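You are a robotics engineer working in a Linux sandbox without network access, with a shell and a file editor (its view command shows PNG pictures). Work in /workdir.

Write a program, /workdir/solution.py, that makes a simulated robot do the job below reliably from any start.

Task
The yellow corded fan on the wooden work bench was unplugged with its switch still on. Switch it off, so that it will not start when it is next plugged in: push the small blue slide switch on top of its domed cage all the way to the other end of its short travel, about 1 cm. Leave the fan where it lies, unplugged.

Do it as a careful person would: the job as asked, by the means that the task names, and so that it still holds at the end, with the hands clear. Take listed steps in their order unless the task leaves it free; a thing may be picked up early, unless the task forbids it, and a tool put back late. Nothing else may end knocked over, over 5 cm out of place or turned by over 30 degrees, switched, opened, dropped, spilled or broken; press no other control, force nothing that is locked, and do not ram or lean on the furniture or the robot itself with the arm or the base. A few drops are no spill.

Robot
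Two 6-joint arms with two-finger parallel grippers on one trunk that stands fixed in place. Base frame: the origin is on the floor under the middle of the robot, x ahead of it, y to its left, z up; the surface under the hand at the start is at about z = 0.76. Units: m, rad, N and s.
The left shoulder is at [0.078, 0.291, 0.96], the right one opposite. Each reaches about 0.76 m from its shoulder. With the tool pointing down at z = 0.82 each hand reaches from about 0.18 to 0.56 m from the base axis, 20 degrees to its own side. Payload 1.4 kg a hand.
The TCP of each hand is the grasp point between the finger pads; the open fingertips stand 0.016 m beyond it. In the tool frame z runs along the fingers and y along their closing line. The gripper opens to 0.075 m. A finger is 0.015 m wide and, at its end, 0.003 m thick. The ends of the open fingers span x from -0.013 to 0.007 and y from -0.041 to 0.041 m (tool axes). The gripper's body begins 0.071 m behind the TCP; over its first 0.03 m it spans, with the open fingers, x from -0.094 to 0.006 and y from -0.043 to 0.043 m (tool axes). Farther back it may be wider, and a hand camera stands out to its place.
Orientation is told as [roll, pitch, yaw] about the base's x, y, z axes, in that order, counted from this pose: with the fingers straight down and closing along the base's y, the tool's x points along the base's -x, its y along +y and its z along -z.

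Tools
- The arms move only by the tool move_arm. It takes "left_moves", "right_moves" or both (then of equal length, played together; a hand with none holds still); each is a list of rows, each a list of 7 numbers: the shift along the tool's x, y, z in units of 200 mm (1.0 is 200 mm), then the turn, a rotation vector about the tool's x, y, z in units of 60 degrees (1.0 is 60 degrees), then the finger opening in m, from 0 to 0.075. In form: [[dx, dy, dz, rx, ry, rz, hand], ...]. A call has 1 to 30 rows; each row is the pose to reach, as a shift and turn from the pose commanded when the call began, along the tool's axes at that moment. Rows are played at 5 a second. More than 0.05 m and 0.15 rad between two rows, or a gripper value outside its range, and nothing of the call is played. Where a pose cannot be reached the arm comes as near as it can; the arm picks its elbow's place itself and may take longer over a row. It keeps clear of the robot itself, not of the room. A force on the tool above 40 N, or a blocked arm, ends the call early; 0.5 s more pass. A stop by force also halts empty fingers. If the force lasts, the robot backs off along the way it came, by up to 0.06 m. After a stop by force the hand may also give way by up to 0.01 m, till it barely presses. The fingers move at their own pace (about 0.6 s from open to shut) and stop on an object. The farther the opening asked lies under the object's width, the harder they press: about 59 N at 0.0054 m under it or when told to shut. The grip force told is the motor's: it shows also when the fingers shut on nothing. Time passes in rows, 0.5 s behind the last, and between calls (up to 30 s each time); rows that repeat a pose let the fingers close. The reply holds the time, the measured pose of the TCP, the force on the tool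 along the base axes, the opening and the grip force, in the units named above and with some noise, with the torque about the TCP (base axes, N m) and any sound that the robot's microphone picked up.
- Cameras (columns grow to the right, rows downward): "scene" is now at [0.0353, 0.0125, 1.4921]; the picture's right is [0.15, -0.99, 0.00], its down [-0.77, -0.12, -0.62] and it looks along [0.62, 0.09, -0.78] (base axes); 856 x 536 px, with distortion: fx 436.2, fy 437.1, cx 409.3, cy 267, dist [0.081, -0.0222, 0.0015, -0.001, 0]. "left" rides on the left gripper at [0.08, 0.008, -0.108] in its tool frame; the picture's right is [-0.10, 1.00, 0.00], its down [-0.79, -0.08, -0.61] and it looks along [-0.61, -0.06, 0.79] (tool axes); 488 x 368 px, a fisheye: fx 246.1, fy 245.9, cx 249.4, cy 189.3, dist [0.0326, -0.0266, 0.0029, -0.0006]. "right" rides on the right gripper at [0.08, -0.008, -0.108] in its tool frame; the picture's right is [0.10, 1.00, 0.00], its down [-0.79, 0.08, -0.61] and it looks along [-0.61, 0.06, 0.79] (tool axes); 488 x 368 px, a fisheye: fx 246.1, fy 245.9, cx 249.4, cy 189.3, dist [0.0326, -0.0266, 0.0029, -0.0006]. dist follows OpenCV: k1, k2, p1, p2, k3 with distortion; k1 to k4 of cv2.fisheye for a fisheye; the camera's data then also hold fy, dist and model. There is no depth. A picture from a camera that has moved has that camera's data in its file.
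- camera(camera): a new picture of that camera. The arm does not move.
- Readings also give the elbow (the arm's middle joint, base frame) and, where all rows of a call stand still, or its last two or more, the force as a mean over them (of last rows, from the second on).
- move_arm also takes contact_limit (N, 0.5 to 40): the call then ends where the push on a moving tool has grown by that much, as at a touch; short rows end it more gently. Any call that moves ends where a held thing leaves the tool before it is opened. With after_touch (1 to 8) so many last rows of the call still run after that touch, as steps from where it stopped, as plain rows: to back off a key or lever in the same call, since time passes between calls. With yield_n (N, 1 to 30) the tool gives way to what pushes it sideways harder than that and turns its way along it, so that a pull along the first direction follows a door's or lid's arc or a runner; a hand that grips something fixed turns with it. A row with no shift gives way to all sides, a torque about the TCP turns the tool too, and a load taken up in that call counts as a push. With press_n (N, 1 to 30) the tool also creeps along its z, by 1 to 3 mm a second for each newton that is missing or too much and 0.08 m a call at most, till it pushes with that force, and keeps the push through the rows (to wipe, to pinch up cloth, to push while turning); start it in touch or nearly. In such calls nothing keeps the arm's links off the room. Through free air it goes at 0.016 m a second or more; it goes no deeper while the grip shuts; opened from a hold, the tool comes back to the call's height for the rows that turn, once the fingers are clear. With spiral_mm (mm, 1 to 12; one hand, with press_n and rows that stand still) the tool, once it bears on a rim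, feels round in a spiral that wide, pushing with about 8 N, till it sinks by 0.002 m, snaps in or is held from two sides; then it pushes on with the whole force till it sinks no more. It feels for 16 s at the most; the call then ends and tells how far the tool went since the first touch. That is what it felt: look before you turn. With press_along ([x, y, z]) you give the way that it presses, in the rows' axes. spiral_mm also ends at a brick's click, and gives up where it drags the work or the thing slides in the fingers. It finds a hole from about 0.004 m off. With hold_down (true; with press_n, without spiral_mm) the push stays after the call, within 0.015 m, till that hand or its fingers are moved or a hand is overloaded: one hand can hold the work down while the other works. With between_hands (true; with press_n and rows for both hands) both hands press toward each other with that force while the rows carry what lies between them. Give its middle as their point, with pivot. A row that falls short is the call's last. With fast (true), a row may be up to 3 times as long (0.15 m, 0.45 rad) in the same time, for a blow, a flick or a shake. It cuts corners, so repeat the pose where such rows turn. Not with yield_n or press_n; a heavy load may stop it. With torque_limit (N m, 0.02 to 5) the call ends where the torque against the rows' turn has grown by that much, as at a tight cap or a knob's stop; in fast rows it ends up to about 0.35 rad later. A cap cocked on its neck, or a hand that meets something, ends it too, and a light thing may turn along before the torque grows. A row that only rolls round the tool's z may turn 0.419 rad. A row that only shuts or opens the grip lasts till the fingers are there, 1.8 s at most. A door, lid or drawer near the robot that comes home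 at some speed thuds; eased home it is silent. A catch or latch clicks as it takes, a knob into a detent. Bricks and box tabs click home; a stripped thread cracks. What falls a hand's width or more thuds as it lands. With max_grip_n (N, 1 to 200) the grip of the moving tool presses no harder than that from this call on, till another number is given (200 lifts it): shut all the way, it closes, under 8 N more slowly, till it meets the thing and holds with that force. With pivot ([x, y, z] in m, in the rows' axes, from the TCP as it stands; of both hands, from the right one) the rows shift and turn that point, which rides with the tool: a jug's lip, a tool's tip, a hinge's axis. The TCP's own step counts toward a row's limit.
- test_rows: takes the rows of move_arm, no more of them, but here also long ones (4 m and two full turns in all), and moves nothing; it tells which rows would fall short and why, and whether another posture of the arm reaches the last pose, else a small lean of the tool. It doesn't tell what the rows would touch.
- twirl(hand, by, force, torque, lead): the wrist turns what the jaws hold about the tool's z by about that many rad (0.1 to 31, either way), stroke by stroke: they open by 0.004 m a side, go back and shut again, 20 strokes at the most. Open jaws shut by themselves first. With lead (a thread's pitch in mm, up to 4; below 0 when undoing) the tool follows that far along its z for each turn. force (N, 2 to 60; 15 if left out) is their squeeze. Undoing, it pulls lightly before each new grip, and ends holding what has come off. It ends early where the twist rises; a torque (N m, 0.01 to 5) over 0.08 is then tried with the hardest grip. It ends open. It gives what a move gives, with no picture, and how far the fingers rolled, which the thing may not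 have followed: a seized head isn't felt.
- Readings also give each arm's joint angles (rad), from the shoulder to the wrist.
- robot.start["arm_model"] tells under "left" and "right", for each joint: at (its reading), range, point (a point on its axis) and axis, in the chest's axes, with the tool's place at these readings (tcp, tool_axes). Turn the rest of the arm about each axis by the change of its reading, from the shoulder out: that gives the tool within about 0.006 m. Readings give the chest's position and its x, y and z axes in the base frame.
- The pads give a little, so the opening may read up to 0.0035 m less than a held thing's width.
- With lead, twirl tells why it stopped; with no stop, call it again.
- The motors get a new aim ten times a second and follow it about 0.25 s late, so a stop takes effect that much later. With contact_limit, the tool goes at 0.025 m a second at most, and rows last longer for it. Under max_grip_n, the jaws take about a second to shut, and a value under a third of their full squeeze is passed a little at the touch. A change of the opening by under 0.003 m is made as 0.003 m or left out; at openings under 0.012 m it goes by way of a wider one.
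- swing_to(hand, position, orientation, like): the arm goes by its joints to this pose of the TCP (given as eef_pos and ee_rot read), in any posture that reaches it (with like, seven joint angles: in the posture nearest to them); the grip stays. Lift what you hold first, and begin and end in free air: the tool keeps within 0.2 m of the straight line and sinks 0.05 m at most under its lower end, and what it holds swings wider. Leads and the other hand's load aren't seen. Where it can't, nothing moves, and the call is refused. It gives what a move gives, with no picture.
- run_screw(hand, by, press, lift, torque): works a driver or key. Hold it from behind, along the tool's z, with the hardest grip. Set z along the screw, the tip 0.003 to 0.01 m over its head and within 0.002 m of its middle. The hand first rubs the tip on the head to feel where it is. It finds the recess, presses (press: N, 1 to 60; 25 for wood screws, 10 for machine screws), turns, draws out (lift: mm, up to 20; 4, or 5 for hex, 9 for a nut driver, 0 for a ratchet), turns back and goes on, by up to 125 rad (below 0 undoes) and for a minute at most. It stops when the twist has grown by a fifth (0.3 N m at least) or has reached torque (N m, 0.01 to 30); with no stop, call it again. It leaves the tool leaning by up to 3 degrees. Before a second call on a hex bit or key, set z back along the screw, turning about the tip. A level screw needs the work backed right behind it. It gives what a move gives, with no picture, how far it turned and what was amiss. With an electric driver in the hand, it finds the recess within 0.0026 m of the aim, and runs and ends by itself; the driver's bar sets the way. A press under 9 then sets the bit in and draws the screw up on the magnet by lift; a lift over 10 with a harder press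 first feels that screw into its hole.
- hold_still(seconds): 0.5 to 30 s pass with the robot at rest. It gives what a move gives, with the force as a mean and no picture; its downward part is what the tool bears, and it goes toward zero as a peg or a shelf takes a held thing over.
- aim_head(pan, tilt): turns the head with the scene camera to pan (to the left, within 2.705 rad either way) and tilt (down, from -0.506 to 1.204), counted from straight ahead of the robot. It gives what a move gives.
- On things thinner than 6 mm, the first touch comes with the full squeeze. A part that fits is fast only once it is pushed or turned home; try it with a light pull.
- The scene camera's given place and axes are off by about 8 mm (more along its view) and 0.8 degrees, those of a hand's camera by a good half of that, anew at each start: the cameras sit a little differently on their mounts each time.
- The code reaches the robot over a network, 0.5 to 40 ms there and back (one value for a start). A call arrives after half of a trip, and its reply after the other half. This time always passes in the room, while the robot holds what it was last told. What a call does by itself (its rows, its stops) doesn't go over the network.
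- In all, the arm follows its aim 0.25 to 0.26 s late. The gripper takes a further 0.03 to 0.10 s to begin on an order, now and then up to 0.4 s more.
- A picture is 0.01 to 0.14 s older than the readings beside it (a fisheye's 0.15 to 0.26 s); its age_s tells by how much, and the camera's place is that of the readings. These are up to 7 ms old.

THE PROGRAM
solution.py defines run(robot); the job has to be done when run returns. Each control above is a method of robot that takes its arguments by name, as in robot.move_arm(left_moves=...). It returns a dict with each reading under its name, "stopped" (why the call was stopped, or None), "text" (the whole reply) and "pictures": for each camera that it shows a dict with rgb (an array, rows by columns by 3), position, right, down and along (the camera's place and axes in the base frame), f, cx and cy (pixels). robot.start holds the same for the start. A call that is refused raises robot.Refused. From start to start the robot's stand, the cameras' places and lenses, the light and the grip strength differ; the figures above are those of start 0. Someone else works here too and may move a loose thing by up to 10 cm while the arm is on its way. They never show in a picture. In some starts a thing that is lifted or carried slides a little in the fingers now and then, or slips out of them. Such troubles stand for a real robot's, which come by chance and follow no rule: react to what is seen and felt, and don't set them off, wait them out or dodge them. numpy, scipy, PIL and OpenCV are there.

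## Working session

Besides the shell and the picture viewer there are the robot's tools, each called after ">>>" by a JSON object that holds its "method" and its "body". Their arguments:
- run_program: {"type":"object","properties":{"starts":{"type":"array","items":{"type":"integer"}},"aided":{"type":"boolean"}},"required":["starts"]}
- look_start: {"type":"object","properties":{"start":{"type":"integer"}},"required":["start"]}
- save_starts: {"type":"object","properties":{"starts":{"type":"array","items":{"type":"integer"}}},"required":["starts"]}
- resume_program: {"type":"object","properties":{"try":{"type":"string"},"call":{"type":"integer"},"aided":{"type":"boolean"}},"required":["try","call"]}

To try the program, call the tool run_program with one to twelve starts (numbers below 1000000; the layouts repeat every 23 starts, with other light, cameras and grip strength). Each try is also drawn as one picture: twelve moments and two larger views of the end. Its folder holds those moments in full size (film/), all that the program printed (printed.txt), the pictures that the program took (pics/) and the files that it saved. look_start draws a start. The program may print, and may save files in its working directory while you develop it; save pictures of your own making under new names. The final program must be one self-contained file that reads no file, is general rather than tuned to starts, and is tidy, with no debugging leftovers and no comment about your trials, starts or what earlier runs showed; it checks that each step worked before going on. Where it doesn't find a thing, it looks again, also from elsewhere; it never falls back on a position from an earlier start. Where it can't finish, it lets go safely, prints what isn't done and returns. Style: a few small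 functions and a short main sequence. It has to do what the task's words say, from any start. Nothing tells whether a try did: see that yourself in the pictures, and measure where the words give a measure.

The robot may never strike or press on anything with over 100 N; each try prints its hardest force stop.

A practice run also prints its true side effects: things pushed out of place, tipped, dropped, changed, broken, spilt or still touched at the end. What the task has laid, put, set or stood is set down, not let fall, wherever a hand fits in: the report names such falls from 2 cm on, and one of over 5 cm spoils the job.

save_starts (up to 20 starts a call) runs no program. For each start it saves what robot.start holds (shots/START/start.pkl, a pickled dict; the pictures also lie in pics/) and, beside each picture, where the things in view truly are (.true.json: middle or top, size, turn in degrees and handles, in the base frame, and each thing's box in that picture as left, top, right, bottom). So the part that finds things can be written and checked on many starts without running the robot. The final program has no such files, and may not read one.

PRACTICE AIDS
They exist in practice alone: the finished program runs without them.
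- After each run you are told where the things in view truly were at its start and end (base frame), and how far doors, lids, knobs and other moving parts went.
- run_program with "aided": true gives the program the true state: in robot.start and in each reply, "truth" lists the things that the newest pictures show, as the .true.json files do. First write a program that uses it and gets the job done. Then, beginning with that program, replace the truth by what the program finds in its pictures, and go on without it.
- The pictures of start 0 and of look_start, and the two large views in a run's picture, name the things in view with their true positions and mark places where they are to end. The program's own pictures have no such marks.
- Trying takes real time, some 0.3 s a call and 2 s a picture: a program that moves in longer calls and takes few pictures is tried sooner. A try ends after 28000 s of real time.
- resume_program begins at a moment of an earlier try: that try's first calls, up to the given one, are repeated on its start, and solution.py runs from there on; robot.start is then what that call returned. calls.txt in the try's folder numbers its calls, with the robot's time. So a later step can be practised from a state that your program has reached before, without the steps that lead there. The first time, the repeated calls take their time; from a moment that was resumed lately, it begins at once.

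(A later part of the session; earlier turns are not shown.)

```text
truly, at the end (base frame, m): desk fan switch middle [0.635, 0.107, 0.905], slid to 0.012 (shut 0.0, open 0.012); desk fan motor cage middle [0.632, 0.083, 0.843], turned 7.0 degrees; desk fan screw 4 middle [0.564, 0.008, 0.792], turned 7.0 degrees; desk fan impeller middle [0.63, 0.093, 0.797], turned to -0.0 degrees (shut 0.0, open 360.0); desk fan middle [0.63, 0.093, 0.776], turned 7.0 degrees; desk fan screw 1 middle [0.546, 0.159, 0.792], turned 7.0 degrees; desk fan cord middle [0.643, -0.186, 0.784]; desk fan plug middle [0.653, -0.188, 0.767], turned 107.0 degrees; tester screwdriver middle [0.547, 0.276, 0.768], turned -3.0 degrees; screw dish middle [0.725, 0.315, 0.772], turned -83.0 degrees; spares drawer middle [0.435, -0.227, 0.644], slid to 0.0 (shut 0.0, open 0.32); paint brush middle [0.536, 0.384, 0.768], turned 12.0 degrees; spray bottle middle [0.746, 0.489, 0.895], turned -63.0 degrees; spray bottle trigger middle [0.729, 0.521, 0.985], turned to -0.0 degrees (shut 0.0, open 20.0)
truly, parts that move: desk fan switch slides from 0 (shut) to 12 (open) mm: 12 at the start, 12 to 12 on the way, 12 at the end; desk fan impeller turns from 0 (shut) to 360 (open) degrees: -0 at the start, -0 to -0 on the way, -0 at the end; spares drawer slides from 0 (shut) to 320 (open) mm: 0 at the start, 0 to 0 on the way, 0 at the end; spray bottle trigger turns from 0 (shut) to 20 (open) degrees: -0 at the start, -0 to -0 on the way, -0 at the end
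centre": [0.63, 0.093, 0.776], "size": [0.217, 0.217, 0.032], "yaw": 7.0, "tilt": 0, "foot_top_z": [0.76, 0.792]}, {"name": "desk fan motor cage", "centre": [0.632, 0.083, 0.843], "size": [0.18, 0.198, 0.116], "yaw": 7.0, "tilt": 0, "foot_top_z": [0.785, 0.9]}]
left cmd [0.5336 0.1148 1.005 ] [ 0.     -0.95    0.1206] got [-0.0038  0.0015  0.0008] [ 0.01    0.006  -0.0106] F [-4.8, 2.7, -1.7] gap 0.075 0.2 None []
SEE left [{"name": "desk fan switch", "centre": [0.635, 0.107, 0.905], "moves": "slides", "axis": [0.99, 0.12, 0.0], "now": 0.012, "shut_open": [0.0, 0.012]}, {"name": "desk fan", "centre": [0.63, 0.093, 0.776], "size": [0.217, 0.217, 0.032], "yaw": 7.0, "tilt": 0, "foot_top_z": [0.76, 0.792]}, {"name": "desk fan motor cage", "centre": [0.632, 0.083, 0.843], "size": [0.18, 0.198, 0.116], "yaw": 7.0, "tilt": 0, "foot_top_z": [0.785, 0.9]}]
left cmd [0.6152 0.1046 0.955 ] [-0.     -1.1     0.1206] got [-0.0038 -0.0018  0.002 ] [-0.009   0.011   0.0034] F [-5.2, 1.5, -0.6] gap 0.04 0.0 None []
SEE left [{"name": "desk fan switch", "centre": [0.635, 0.107, 0.905], "moves": "slides", "axis": [0.99, 0.12, 0.0], "now": 0.012, "shut_open": [0.0, 0.012]}, {"name": "desk fan", "centre": [0.63, 0.093, 0.776], "size": [0.217, 0.217, 0.032], "yaw": 7.0, "tilt": 0, "foot_top_z": [0.76, 0.792]}, {"name": "desk fan motor cage", "centre": [0.632, 0.083, 0.843], "size": [0.18, 0.198, 0.116], "yaw": 7.0, "tilt": 0, "foot_top_z": [0.785, 0.9]}]
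left cmd [0.6281 0.1062 0.933 ] [-0.     -1.1     0.1206] got [-0.0021 -0.0003  0.0031] [-0.007   0.002   0.0124] F [-3.2, 1.0, 1.1] gap 0.04 0.0 None []
SEE left [{"name": "desk fan switch", "centre": [0.635, 0.107, 0.905], "moves": "slides", "axis": [0.99, 0.12, 0.0], "now": 0.012, "shut_open": [0.0, 0.012]}, {"name": "desk fan", "centre": [0.63, 0.093, 0.776], "size": [0.217, 0.217, 0.032], "yaw": 7.0, "tilt": 0, "foot_top_z": [0.76, 0.792]}, {"name": "desk fan motor cage", "centre": [0.632, 0.083, 0.843], "size": [0.18, 0.198, 0.116], "yaw": 7.0, "tilt": 0, "foot_top_z": [0.785, 0.9]}]
SEE right [{"name": "desk fan switch", "centre": [0.635, 0.107, 0.905], "moves": "slides", "axis": [0.99, 0.12, 0.0], "now": 0.012, "shut_open": [0.0, 0.012]}, {"name": "desk fan", "centre": [0.63, 0.093, 0.776], "size": [0.217, 0.217, 0.032], "yaw": 7.0, "tilt": 0, "foot_top_z": [0.76, 0.792]}, {"name": "desk fan motor cage", "centre": [0.632, 0.083, 0.843], "size": [0.18, 0.198, 0.116], "yaw": 7.0, "tilt": 0, "foot_top_z": [0.785, 0.9]}]

start 10: the program ran to its end; ended at 15 s after 17 calls; force stops 0; side effects: none; picture: runs/009_start10/film.png
truly, at the start (base frame, m): desk fan switch middle [0.647, -0.117, 0.905], slid to 0.012 (shut 0.0, open 0.012); tester screwdriver middle [0.601, 0.067, 0.768], turned -17.0 degrees; desk fan motor cage middle [0.639, -0.139, 0.843], turned -7.0 degrees; desk fan impeller middle [0.64, -0.13, 0.797], turned to -0.0 degrees (shut 0.0, open 360.0); tool drawer middle [0.445, 0.19, 0.644], slid to 0.0 (shut 0.0, open 0.32); desk fan middle [0.64, -0.13, 0.776], turned -7.0 degrees; paint brush middle [0.615, 0.175, 0.768], turned -2.0 degrees
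truly, at the end (base frame, m): desk fan switch middle [0.647, -0.117, 0.905], slid to 0.012 (shut 0.0, open 0.012); desk fan screw 4 middle [0.555, -0.197, 0.792], turned -7.0 degrees; desk fan motor cage middle [0.639, -0.139, 0.843], turned -7.0 degrees; desk fan screw 1 middle [0.573, -0.046, 0.792], turned -7.0 degrees; desk fan impeller middle [0.64, -0.13, 0.797], turned to -0.0 degrees (shut 0.0, open 360.0); desk fan middle [0.64, -0.13, 0.776], turned -7.0 degrees; desk fan cord middle [0.588, -0.404, 0.784]; desk fan plug middle [0.597, -0.408, 0.767], turned 93.0 degrees; tester screwdriver middle [0.601, 0.067, 0.768], turned -17.0 degrees; screw dish middle [0.783, 0.064, 0.772], turned -97.0 degrees; paint brush middle [0.615, 0.175, 0.768], turned -2.0 degrees; spray bottle middle [0.843, 0.229, 0.895], turned -77.0 degrees; spray bottle trigger middle [0.834, 0.264, 0.985], turned to -0.0 degrees (shut 0.0, open 20.0); tool drawer middle [0.445, 0.19, 0.644], slid to 0.0 (shut 0.0, open 0.32)
truly, parts that move: desk fan switch slides from 0 (shut) to 12 (open) mm: 12 at the start, 12 to 12 on the way, 12 at the end; desk fan impeller turns from 0 (shut) to 360 (open) degrees: -0 at the start, -0 to -0 on the way, -0 at the end; tool drawer slides from 0 (shut) to 320 (open) mm: 0 at the start, 0 to 0 on the way, 0 at the end; spray bottle trigger turns from 0 (shut) to 20 (open) degrees: -0 at the start, -0 to -0 on the way, -0 at the end
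e": [0.217, 0.217, 0.032], "yaw": -7.0, "tilt": 0, "foot_top_z": [0.76, 0.792]}, {"name": "desk fan motor cage", "centre": [0.639, -0.139, 0.843], "size": [0.18, 0.198, 0.116], "yaw": -7.0, "tilt": 0, "foot_top_z": [0.785, 0.9]}]
left cmd [ 0.5504 -0.0852  1.005 ] [-0.     -0.95   -0.1206] got [-0.0001  0.0002 -0.0005] [ 0.     -0.001  -0.0104] F [-7.1, 8.1, -3.7] gap 0.075 0.1 None []
SEE left [{"name": "desk fan switch", "centre": [0.647, -0.117, 0.905], "moves": "slides", "axis": [0.99, -0.12, 0.0], "now": 0.012, "shut_open": [0.0, 0.012]}, {"name": "desk fan", "centre": [0.64, -0.13, 0.776], "size": [0.217, 0.217, 0.032], "yaw": -7.0, "tilt": 0, "foot_top_z": [0.76, 0.792]}, {"name": "desk fan motor cage", "centre": [0.639, -0.139, 0.843], "size": [0.18, 0.198, 0.116], "yaw": -7.0, "tilt": 0, "foot_top_z": [0.785, 0.9]}]
left cmd [ 0.6272 -0.1146  0.955 ] [ 0.     -1.1    -0.1206] got [-0.0468  0.0168  0.0324] [-0.024   0.084   0.0196] F [-3.0, 3.3, 1.0] gap 0.0399 0.1 None []
SEE left [{"name": "desk fan switch", "centre": [0.647, -0.117, 0.905], "moves": "slides", "axis": [0.99, -0.12, 0.0], "now": 0.012, "shut_open": [0.0, 0.012]}, {"name": "desk fan", "centre": [0.64, -0.13, 0.776], "size": [0.217, 0.217, 0.032], "yaw": -7.0, "tilt": 0, "foot_top_z": [0.76, 0.792]}, {"name": "desk fan motor cage", "centre": [0.639, -0.139, 0.843], "size": [0.18, 0.198, 0.116], "yaw": -7.0, "tilt": 0, "foot_top_z": [0.785, 0.9]}]
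left cmd [ 0.6401 -0.1162  0.933 ] [ 0.     -1.1    -0.1206] got [-0.0492  0.0193  0.0294] [-0.003   0.091   0.0086] F [-0.6, 0.2, 1.2] gap 0.0399 0.0 None []
SEE left [{"name": "desk fan switch", "centre": [0.647, -0.117, 0.905], "moves": "slides", "axis": [0.99, -0.12, 0.0], "now": 0.012, "shut_open": [0.0, 0.012]}, {"name": "desk fan", "centre": [0.64, -0.13, 0.776], "size": [0.217, 0.217, 0.032], "yaw": -7.0, "tilt": 0, "foot_top_z": [0.76, 0.792]}, {"name": "desk fan motor cage", "centre": [0.639, -0.139, 0.843], "size": [0.18, 0.198, 0.116], "yaw": -7.0, "tilt": 0, "foot_top_z": [0.785, 0.9]}]
SEE right [{"name": "desk fan switch", "centre": [0.647, -0.117, 0.905], "moves": "slides", "axis": [0.99, -0.12, 0.0], "now": 0.012, "shut_open": [0.0, 0.012]}, {"name": "desk fan", "centre": [0.64, -0.13, 0.776], "size": [0.217, 0.217, 0.032], "yaw": -7.0, "tilt": 0, "foot_top_z": [0.76, 0.792]}, {"name": "desk fan motor cage", "centre": [0.639, -0.139, 0.843], "size": [0.18, 0.198, 0.116], "yaw": -7.0, "tilt": 0, "foot_top_z": [0.785, 0.9]}]

start 11: the program ran to its end; ended at 16 s after 17 calls; force stops 0; side effects: none; picture: runs/009_start11/film.png
truly, at the start (base frame, m): desk fan switch middle [0.63, 0.028, 0.905], slid to 0.012 (shut 0.0, open 0.012); tester screwdriver middle [0.547, 0.199, 0.768], turned -5.0 degrees; paint brush middle [0.539, 0.307, 0.768], turned 10.0 degrees; desk fan motor cage middle [0.626, 0.004, 0.843], turned 5.0 degrees; desk fan impeller middle [0.625, 0.013, 0.797], turned to -0.0 degrees (shut 0.0, open 360.0); desk fan middle [0.625, 0.013, 0.776], turned 5.0 degrees
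truly, at the end (base frame, m): desk fan switch middle [0.63, 0.028, 0.905], slid to 0.012 (shut 0.0, open 0.012); desk fan screw 4 middle [0.556, -0.069, 0.792], turned 5.0 degrees; desk fan motor cage middle [0.626, 0.004, 0.843], turned 5.0 degrees; desk fan impeller middle [0.625, 0.013, 0.797], turned to -0.0 degrees (shut 0.0, open 360.0); desk fan middle [0.625, 0.013, 0.776], turned 5.0 degrees; desk fan screw 1 middle [0.543, 0.082, 0.792], turned 5.0 degrees; desk fan screw 3 middle [0.708, -0.056, 0.792], turned 5.0 degrees; desk fan cord middle [0.631, -0.266, 0.784]; desk fan plug middle [0.64, -0.268, 0.767], turned 105.0 degrees; tester screwdriver middle [0.547, 0.199, 0.768], turned -5.0 degrees; screw dish middle [0.726, 0.233, 0.772], turned -85.0 degrees; spares drawer middle [0.422, -0.301, 0.644], slid to 0.0 (shut 0.0, open 0.32); paint brush middle [0.539, 0.307, 0.768], turned 10.0 degrees; spray bottle middle [0.751, 0.406, 0.895], turned -65.0 degrees; spray bottle trigger middle [0.736, 0.439, 0.985], turned to -0.0 degrees (shut 0.0, open 20.0)
truly, parts that move: desk fan switch slides from 0 (shut) to 12 (open) mm: 12 at the start, 12 to 12 on the way, 12 at the end; desk fan impeller turns from 0 (shut) to 360 (open) degrees: -0 at the start, -0 to -0 on the way, -0 at the end; spray bottle trigger turns from 0 (shut) to 20 (open) degrees: -0 at the start, -0 to -0 on the way, -0 at the end; spares drawer slides from 0 (shut) to 320 (open) mm: 0 at the start, 0 to 0 on the way, 0 at the end
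entre": [0.625, 0.013, 0.776], "size": [0.217, 0.217, 0.032], "yaw": 5.0, "tilt": 0, "foot_top_z": [0.76, 0.792]}, {"name": "desk fan motor cage", "centre": [0.626, 0.004, 0.843], "size": [0.18, 0.198, 0.116], "yaw": 5.0, "tilt": 0, "foot_top_z": [0.785, 0.9]}]
left cmd [0.5282 0.039  1.005 ] [-0.     -0.95    0.0898] got [-0.0032  0.0038  0.0004] [ 0.01    0.009  -0.0078] F [-5.0, 3.2, -1.6] gap 0.075 0.0 None []
SEE left [{"name": "desk fan switch", "centre": [0.63, 0.028, 0.905], "moves": "slides", "axis": [1.0, 0.09, 0.0], "now": 0.012, "shut_open": [0.0, 0.012]}, {"name": "desk fan", "centre": [0.625, 0.013, 0.776], "size": [0.217, 0.217, 0.032], "yaw": 5.0, "tilt": 0, "foot_top_z": [0.76, 0.792]}, {"name": "desk fan motor cage", "centre": [0.626, 0.004, 0.843], "size": [0.18, 0.198, 0.116], "yaw": 5.0, "tilt": 0, "foot_top_z": [0.785, 0.9]}]
left cmd [0.61   0.0262 0.955 ] [-0.     -1.1     0.0898] got [-0.0048 -0.0009  0.0018] [ 0.      0.011  -0.0058] F [-6.3, 4.4, 0.6] gap 0.0399 0.0 None []
SEE left [{"name": "desk fan switch", "centre": [0.63, 0.028, 0.905], "moves": "slides", "axis": [1.0, 0.09, 0.0], "now": 0.012, "shut_open": [0.0, 0.012]}, {"name": "desk fan", "centre": [0.625, 0.013, 0.776], "size": [0.217, 0.217, 0.032], "yaw": 5.0, "tilt": 0, "foot_top_z": [0.76, 0.792]}, {"name": "desk fan motor cage", "centre": [0.626, 0.004, 0.843], "size": [0.18, 0.198, 0.116], "yaw": 5.0, "tilt": 0, "foot_top_z": [0.785, 0.9]}]
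left cmd [0.623  0.0274 0.933 ] [-0.     -1.1     0.0898] got [-0.0045  0.0016  0.0015] [ 0.009   0.011  -0.0028] F [-5.1, 3.3, -0.5] gap 0.0399 0.1 None []
SEE left [{"name": "desk fan switch", "centre": [0.63, 0.028, 0.905], "moves": "slides", "axis": [1.0, 0.09, 0.0], "now": 0.012, "shut_open": [0.0, 0.012]}, {"name": "desk fan", "centre": [0.625, 0.013, 0.776], "size": [0.217, 0.217, 0.032], "yaw": 5.0, "tilt": 0, "foot_top_z": [0.76, 0.792]}, {"name": "desk fan motor cage", "centre": [0.626, 0.004, 0.843], "size": [0.18, 0.198, 0.116], "yaw": 5.0, "tilt": 0, "foot_top_z": [0.785, 0.9]}]
SEE right [{"name": "desk fan switch", "centre": [0.63, 0.028, 0.905], "moves": "slides", "axis": [1.0, 0.09, 0.0], "now": 0.012, "shut_open": [0.0, 0.012]}, {"name": "desk fan", "centre": [0.625, 0.013, 0.776], "size": [0.217, 0.217, 0.032], "yaw": 5.0, "tilt": 0, "foot_top_z": [0.76, 0.792]}, {"name": "desk fan motor cage", "centre": [0.626, 0.004, 0.843], "size": [0.18, 0.198, 0.116], "yaw": 5.0, "tilt": 0, "foot_top_z": [0.785, 0.9]}]

start 12: the program ran to its end; ended at 16 s after 17 calls; force stops 0; side effects: none; picture: runs/009_start12/film.png
truly, at the start (base frame, m): tester screwdriver middle [0.58, 0.237, 0.768], turned -8.0 degrees; desk fan motor cage middle [0.648, 0.038, 0.843], turned 2.0 degrees; paint brush middle [0.578, 0.345, 0.768], turned 7.0 degrees; desk fan impeller middle [0.648, 0.048, 0.797], turned to -0.0 degrees (shut 0.0, open 360.0); desk fan middle [0.648, 0.048, 0.776], turned 2.0 degrees; spares drawer middle [0.427, -0.255, 0.644], slid to 0.0 (shut 0.0, open 0.32)
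truly, at the end (base frame, m): desk fan switch middle [0.653, 0.062, 0.905], slid to 0.012 (shut 0.0, open 0.012); desk fan motor cage middle [0.648, 0.038, 0.843], turned 2.0 degrees; desk fan screw 4 middle [0.574, -0.031, 0.792], turned 2.0 degrees; desk fan impeller middle [0.648, 0.048, 0.797], turned to -0.0 degrees (shut 0.0, open 360.0); desk fan middle [0.648, 0.048, 0.776], turned 2.0 degrees; desk fan screw 1 middle [0.57, 0.121, 0.792], turned 2.0 degrees; desk fan cord middle [0.637, -0.231, 0.784]; desk fan plug middle [0.646, -0.234, 0.767], turned 102.0 degrees; tester screwdriver middle [0.58, 0.237, 0.768], turned -8.0 degrees; screw dish middle [0.761, 0.261, 0.772], turned -88.0 degrees; paint brush middle [0.578, 0.345, 0.768], turned 7.0 degrees; spares drawer middle [0.427, -0.255, 0.644], slid to 0.0 (shut 0.0, open 0.32); spray bottle middle [0.796, 0.432, 0.895], turned -68.0 degrees; spray bottle trigger middle [0.782, 0.466, 0.985], turned to -0.0 degrees (shut 0.0, open 20.0)
truly, parts that move: desk fan impeller turns from 0 (shut) to 360 (open) degrees: -0 at the start, -0 to -0 on the way, -0 at the end; spares drawer slides from 0 (shut) to 320 (open) mm: 0 at the start, 0 to 0 on the way, 0 at the end; desk fan switch slides from 0 (shut) to 12 (open) mm: 12 at the start, 12 to 12 on the way, 12 at the end; tool drawer slides from 0 (shut) to 320 (open) mm: 0 at the start, 0 to 0 on the way, 0 at the end; spray bottle trigger turns from 0 (shut) to 20 (open) degrees: -0 at the start, -0 to -0 on the way, -0 at the end
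2]}, {"name": "desk fan", "centre": [0.648, 0.048, 0.776], "size": [0.217, 0.217, 0.032], "yaw": 2.0, "tilt": 0, "foot_top_z": [0.76, 0.792]}, {"name": "desk fan motor cage", "centre": [0.648, 0.038, 0.843], "size": [0.18, 0.198, 0.116], "yaw": 2.0, "tilt": 0, "foot_top_z": [0.785, 0.9]}]
left cmd [0.5524 0.079  1.005 ] [-0.   -0.95  0.03] got [-0.0022  0.0026  0.0011] [ 0.     0.006 -0.004] F [-4.0, 3.8, -1.1] gap 0.075 0.1 None []
SEE left [{"name": "desk fan switch", "centre": [0.653, 0.062, 0.905], "moves": "slides", "axis": [1.0, 0.03, 0.0], "now": 0.012, "shut_open": [0.0, 0.012]}, {"name": "desk fan", "centre": [0.648, 0.048, 0.776], "size": [0.217, 0.217, 0.032], "yaw": 2.0, "tilt": 0, "foot_top_z": [0.76, 0.792]}, {"name": "desk fan motor cage", "centre": [0.648, 0.038, 0.843], "size": [0.18, 0.198, 0.116], "yaw": 2.0, "tilt": 0, "foot_top_z": [0.785, 0.9]}]
left cmd [0.633  0.0614 0.955 ] [-0.   -1.1   0.03] got [-0.0037 -0.0014  0.0009] [-0.007  0.007  0.001] F [-5.2, 1.5, 0.7] gap 0.04 0.1 None []
SEE left [{"name": "desk fan switch", "centre": [0.653, 0.062, 0.905], "moves": "slides", "axis": [1.0, 0.03, 0.0], "now": 0.012, "shut_open": [0.0, 0.012]}, {"name": "desk fan", "centre": [0.648, 0.048, 0.776], "size": [0.217, 0.217, 0.032], "yaw": 2.0, "tilt": 0, "foot_top_z": [0.76, 0.792]}, {"name": "desk fan motor cage", "centre": [0.648, 0.038, 0.843], "size": [0.18, 0.198, 0.116], "yaw": 2.0, "tilt": 0, "foot_top_z": [0.785, 0.9]}]
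left cmd [0.646  0.0618 0.933 ] [-0.   -1.1   0.03] got [-0.0024  0.0008  0.0027] [-0.001  0.002  0.005] F [-6.4, 2.7, 0.0] gap 0.04 0.0 None []
SEE left [{"name": "desk fan switch", "centre": [0.653, 0.062, 0.905], "moves": "slides", "axis": [1.0, 0.03, 0.0], "now": 0.012, "shut_open": [0.0, 0.012]}, {"name": "desk fan", "centre": [0.648, 0.048, 0.776], "size": [0.217, 0.217, 0.032], "yaw": 2.0, "tilt": 0, "foot_top_z": [0.76, 0.792]}, {"name": "desk fan motor cage", "centre": [0.648, 0.038, 0.843], "size": [0.18, 0.198, 0.116], "yaw": 2.0, "tilt": 0, "foot_top_z": [0.785, 0.9]}]
SEE right [{"name": "desk fan switch", "centre": [0.653, 0.062, 0.905], "moves": "slides", "axis": [1.0, 0.03, 0.0], "now": 0.012, "shut_open": [0.0, 0.012]}, {"name": "desk fan", "centre": [0.648, 0.048, 0.776], "size": [0.217, 0.217, 0.032], "yaw": 2.0, "tilt": 0, "foot_top_z": [0.76, 0.792]}, {"name": "desk fan motor cage", "centre": [0.648, 0.038, 0.843], "size": [0.18, 0.198, 0.116], "yaw": 2.0, "tilt": 0, "foot_top_z": [0.785, 0.9]}]
```

```bash
cd /workdir; ls runs/009_start3/pics/*.png | xargs -n1 basename | tr '\n' ' '; python3 - <<'E'
import glob,cv2,numpy as np
rows=[]
for s in [1,3,5,6,9,10]:
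    fs=sorted(glob.glob(f'runs/009_start{s}/pics/*.png'))[4:]
    ims=[cv2.imread(f)[::-1,::-1].copy() for f in [fs[0],fs[2],fs[3],fs[5]]]
    cv2.putText(ims[0],str(s),(5,25),0,.8,(255,0,255),2)
    rows.append(np.hstack(ims))
cv2.imwrite('m.png',cv2.resize(np.vstack(rows),None,fx=.85,fy=.85,interpolation=cv2.INTER_AREA))
E
```

```text
000_left.png 000_right.png 000_scene.png 004_scene.png 006_right.png 008_right.png 011_right.png 013_left.png 015_left.png 018_left.png 019_right.png 
```

View /workdir/m.png

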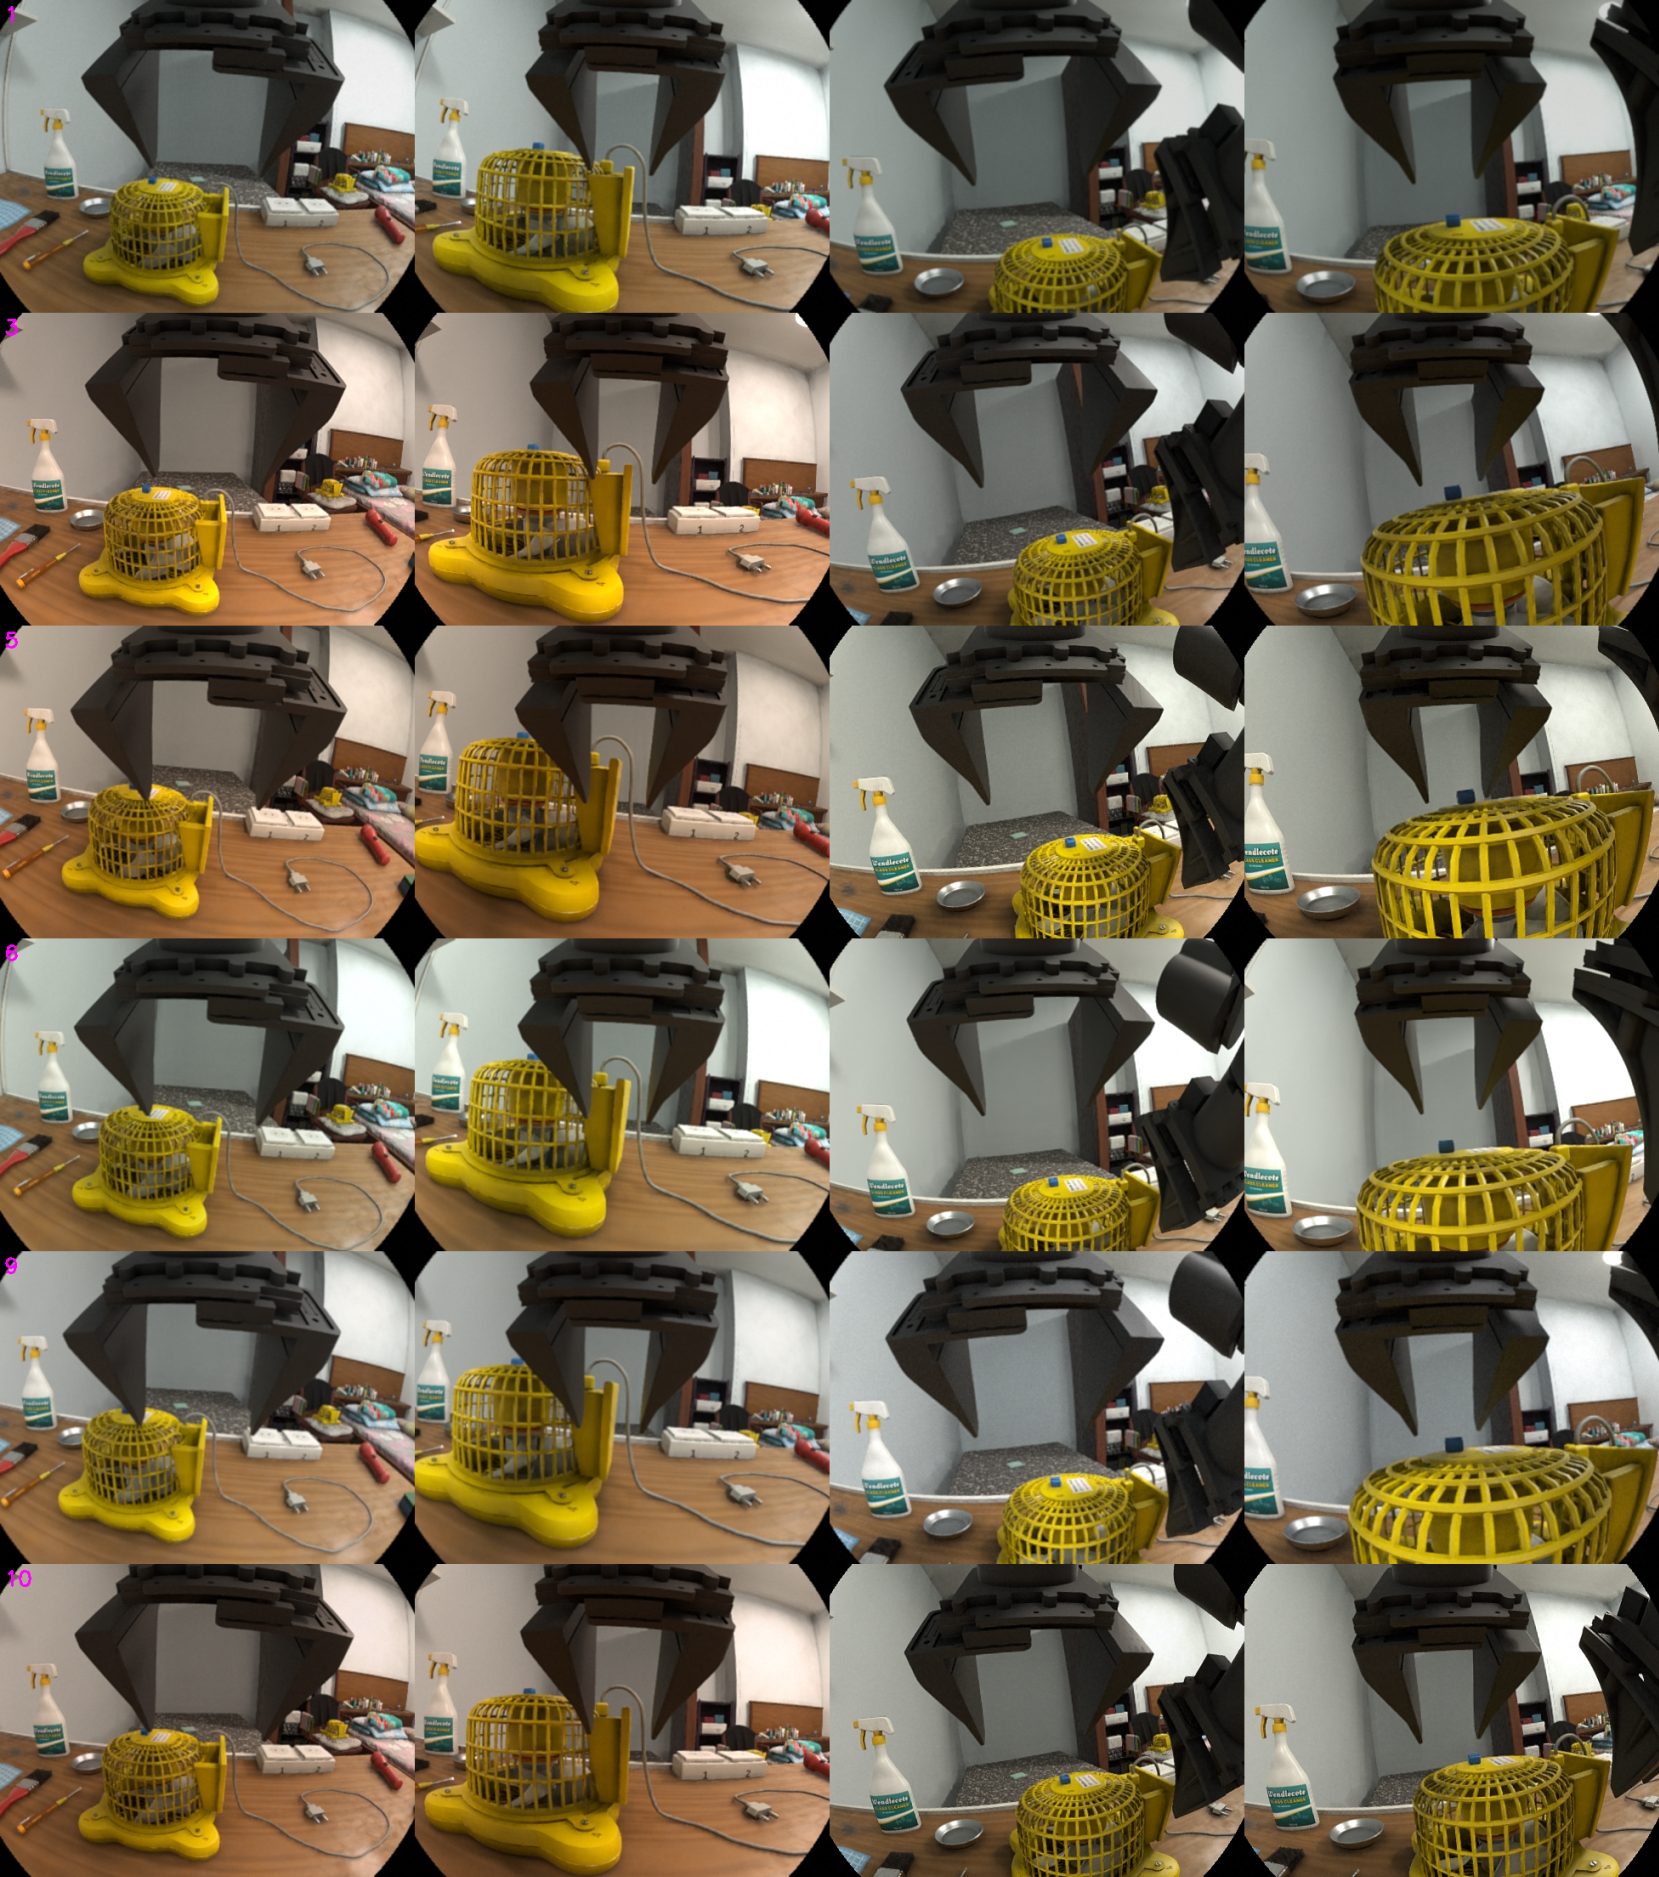

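```bash
cd /workdir; cat > data.py <<'E'
import glob,json,cv2,numpy as np,os
def load(f):
    d=json.load(open(f[:-4]+'.json'));d={k:(np.array(v) if isinstance(v,list) else v) for k,v in d.items()}
    d['rgb']=cv2.imread(f)[...,::-1].copy();d['file']=f;return d
def fan_truth(s):
    s%=23
    T={t['name']:t for c in ['left','right','scene'] for t in json.load(open(f'/workdir/shots/{s}/pics/000_{c}.true.json'))['things']}
    cg=T['desk fan motor cage'];yaw=np.radians(cg['yaw'])
    if 'desk fan switch' in T: a=T['desk fan switch']['axis'];yaw=(yaw+np.arctan2(a[1],a[0]))/2
    c=np.array(T['desk fan']['centre']) if 'desk fan' in T else np.array(cg['centre'])+0.0092*np.array([-np.sin(yaw),np.cos(yaw),0])
    c[2]=0.76;return c,yaw
def pics(run='009'):
    out=[]
    for d in sorted(glob.glob(f'/workdir/runs/{run}_start*')):
        s=int(d.split('start')[-1])
        out+=[(s,f) for f in sorted(glob.glob(d+'/pics/*.png')) if '/000_' not in f]
    return out
E
python3 - <<'E'
from data import *
rows=[]
for s,f in pics():
    if 'scene' in f or '011' in f or '018' in f:
        im=cv2.GaussianBlur(cv2.imread(f),(0,0),0.7);hsv=cv2.cvtColor(im,cv2.COLOR_BGR2HSV_FULL).astype(float)
        h=hsv[...,0]*360/256;S=hsv[...,1]/255;V=hsv[...,2]
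        m=(S>.3)&(V>30)&(h<80)
        H=np.histogram(h[m],np.arange(12,72,2.8125))[0]
        y=m&(h>40)&(S>.6);w=m&(h<36)&(h>15)
        b=(h>190)&(h<240)&(S>.45)&(V>25)
        print(s,f[-13:-4],'yellow h',np.percentile(h[y],[5,50,95]).round(),'S',np.percentile(S[y],[5,50]).round(2),'wood h',np.percentile(h[w],[5,50,95]).round(),'S',np.percentile(S[w],[50,95]).round(2),b.sum(),np.median(h[b]).round() if b.any() else 0,np.median(S[b]).round(2) if b.any() else 0)
E
```

```text
1 004_scene yellow h [45. 51. 52.] S [0.66 0.86] wood h [22. 31. 32.] S [0.49 0.57] 65 195.0 0.46
1 018_right yellow h [45. 49. 52.] S [0.67 0.92] wood h [25. 32. 34.] S [0.48 0.58] 48 207.0 0.56
10 005_scene yellow h [41. 45. 48.] S [0.66 0.89] wood h [20. 28. 30.] S [0.58 0.66] 12 193.0 0.48
10 011_right yellow h [41. 44. 46.] S [0.75 0.95] wood h [22. 27. 32.] S [0.57 0.69] 34 208.0 0.53
10 /018_left yellow h [42. 46. 49.] S [0.65 0.87] wood h [21. 31. 35.] S [0.51 0.6 ] 107 207.0 0.56
11 005_scene yellow h [44. 49. 52.] S [0.67 0.88] wood h [21. 30. 31.] S [0.51 0.6 ] 167 195.0 0.49
12 005_scene yellow h [42. 46. 49.] S [0.67 0.89] wood h [22. 25. 28.] S [0.52 0.59] 10 212.0 0.56
2 005_scene yellow h [44. 49. 51.] S [0.66 0.88] wood h [20. 30. 31.] S [0.51 0.59] 29 195.0 0.46
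2 011_right yellow h [44. 48. 51.] S [0.69 0.93] wood h [24. 30. 34.] S [0.51 0.62] 75 208.0 0.6
2 /018_left yellow h [41. 42. 45.] S [0.71 0.91] wood h [20. 28. 35.] S [0.59 0.73] 46 207.0 0.48
3 004_scene yellow h [49. 56. 59.] S [0.65 0.87] wood h [20. 35. 35.] S [0.44 0.53] 1975 204.0 0.49
3 011_right yellow h [41. 42. 46.] S [0.76 0.95] wood h [22. 27. 32.] S [0.58 0.67] 34 208.0 0.54
3 /018_left yellow h [44. 48. 51.] S [0.67 0.9 ] wood h [20. 30. 34.] S [0.51 0.62] 201 208.0 0.53
4 005_scene yellow h [45. 52. 55.] S [0.65 0.87] wood h [22. 34. 35.] S [0.48 0.58] 285 194.0 0.47
4 011_right yellow h [46. 51. 53.] S [0.67 0.91] wood h [28. 32. 35.] S [0.46 0.56] 97 208.0 0.58
4 /018_left yellow h [45. 49. 52.] S [0.64 0.88] wood h [18. 31. 34.] S [0.46 0.57] 145 201.0 0.49
5 004_scene yellow h [44. 49. 53.] S [0.67 0.89] wood h [21. 31. 32.] S [0.54 0.61] 14 205.0 0.54
5 018_right yellow h [41. 44. 46.] S [0.76 0.96] wood h [24. 27. 32.] S [0.6  0.69] 3 208.0 0.46
6 005_scene yellow h [44. 49. 51.] S [0.67 0.89] wood h [21. 31. 31.] S [0.55 0.63] 34 191.0 0.51
7 005_scene yellow h [42. 48. 49.] S [0.66 0.89] wood h [21. 30. 31.] S [0.55 0.64] 58 193.0 0.49
7 011_right yellow h [42. 46. 49.] S [0.69 0.93] wood h [25. 28. 32.] S [0.53 0.62] 62 208.0 0.59
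7 /018_left yellow h [45. 49. 52.] S [0.66 0.89] wood h [18. 31. 34.] S [0.48 0.58] 219 207.0 0.53
9 005_scene yellow h [45. 52. 53.] S [0.66 0.87] wood h [21. 31. 34.] S [0.48 0.56] 137 202.0 0.45
```

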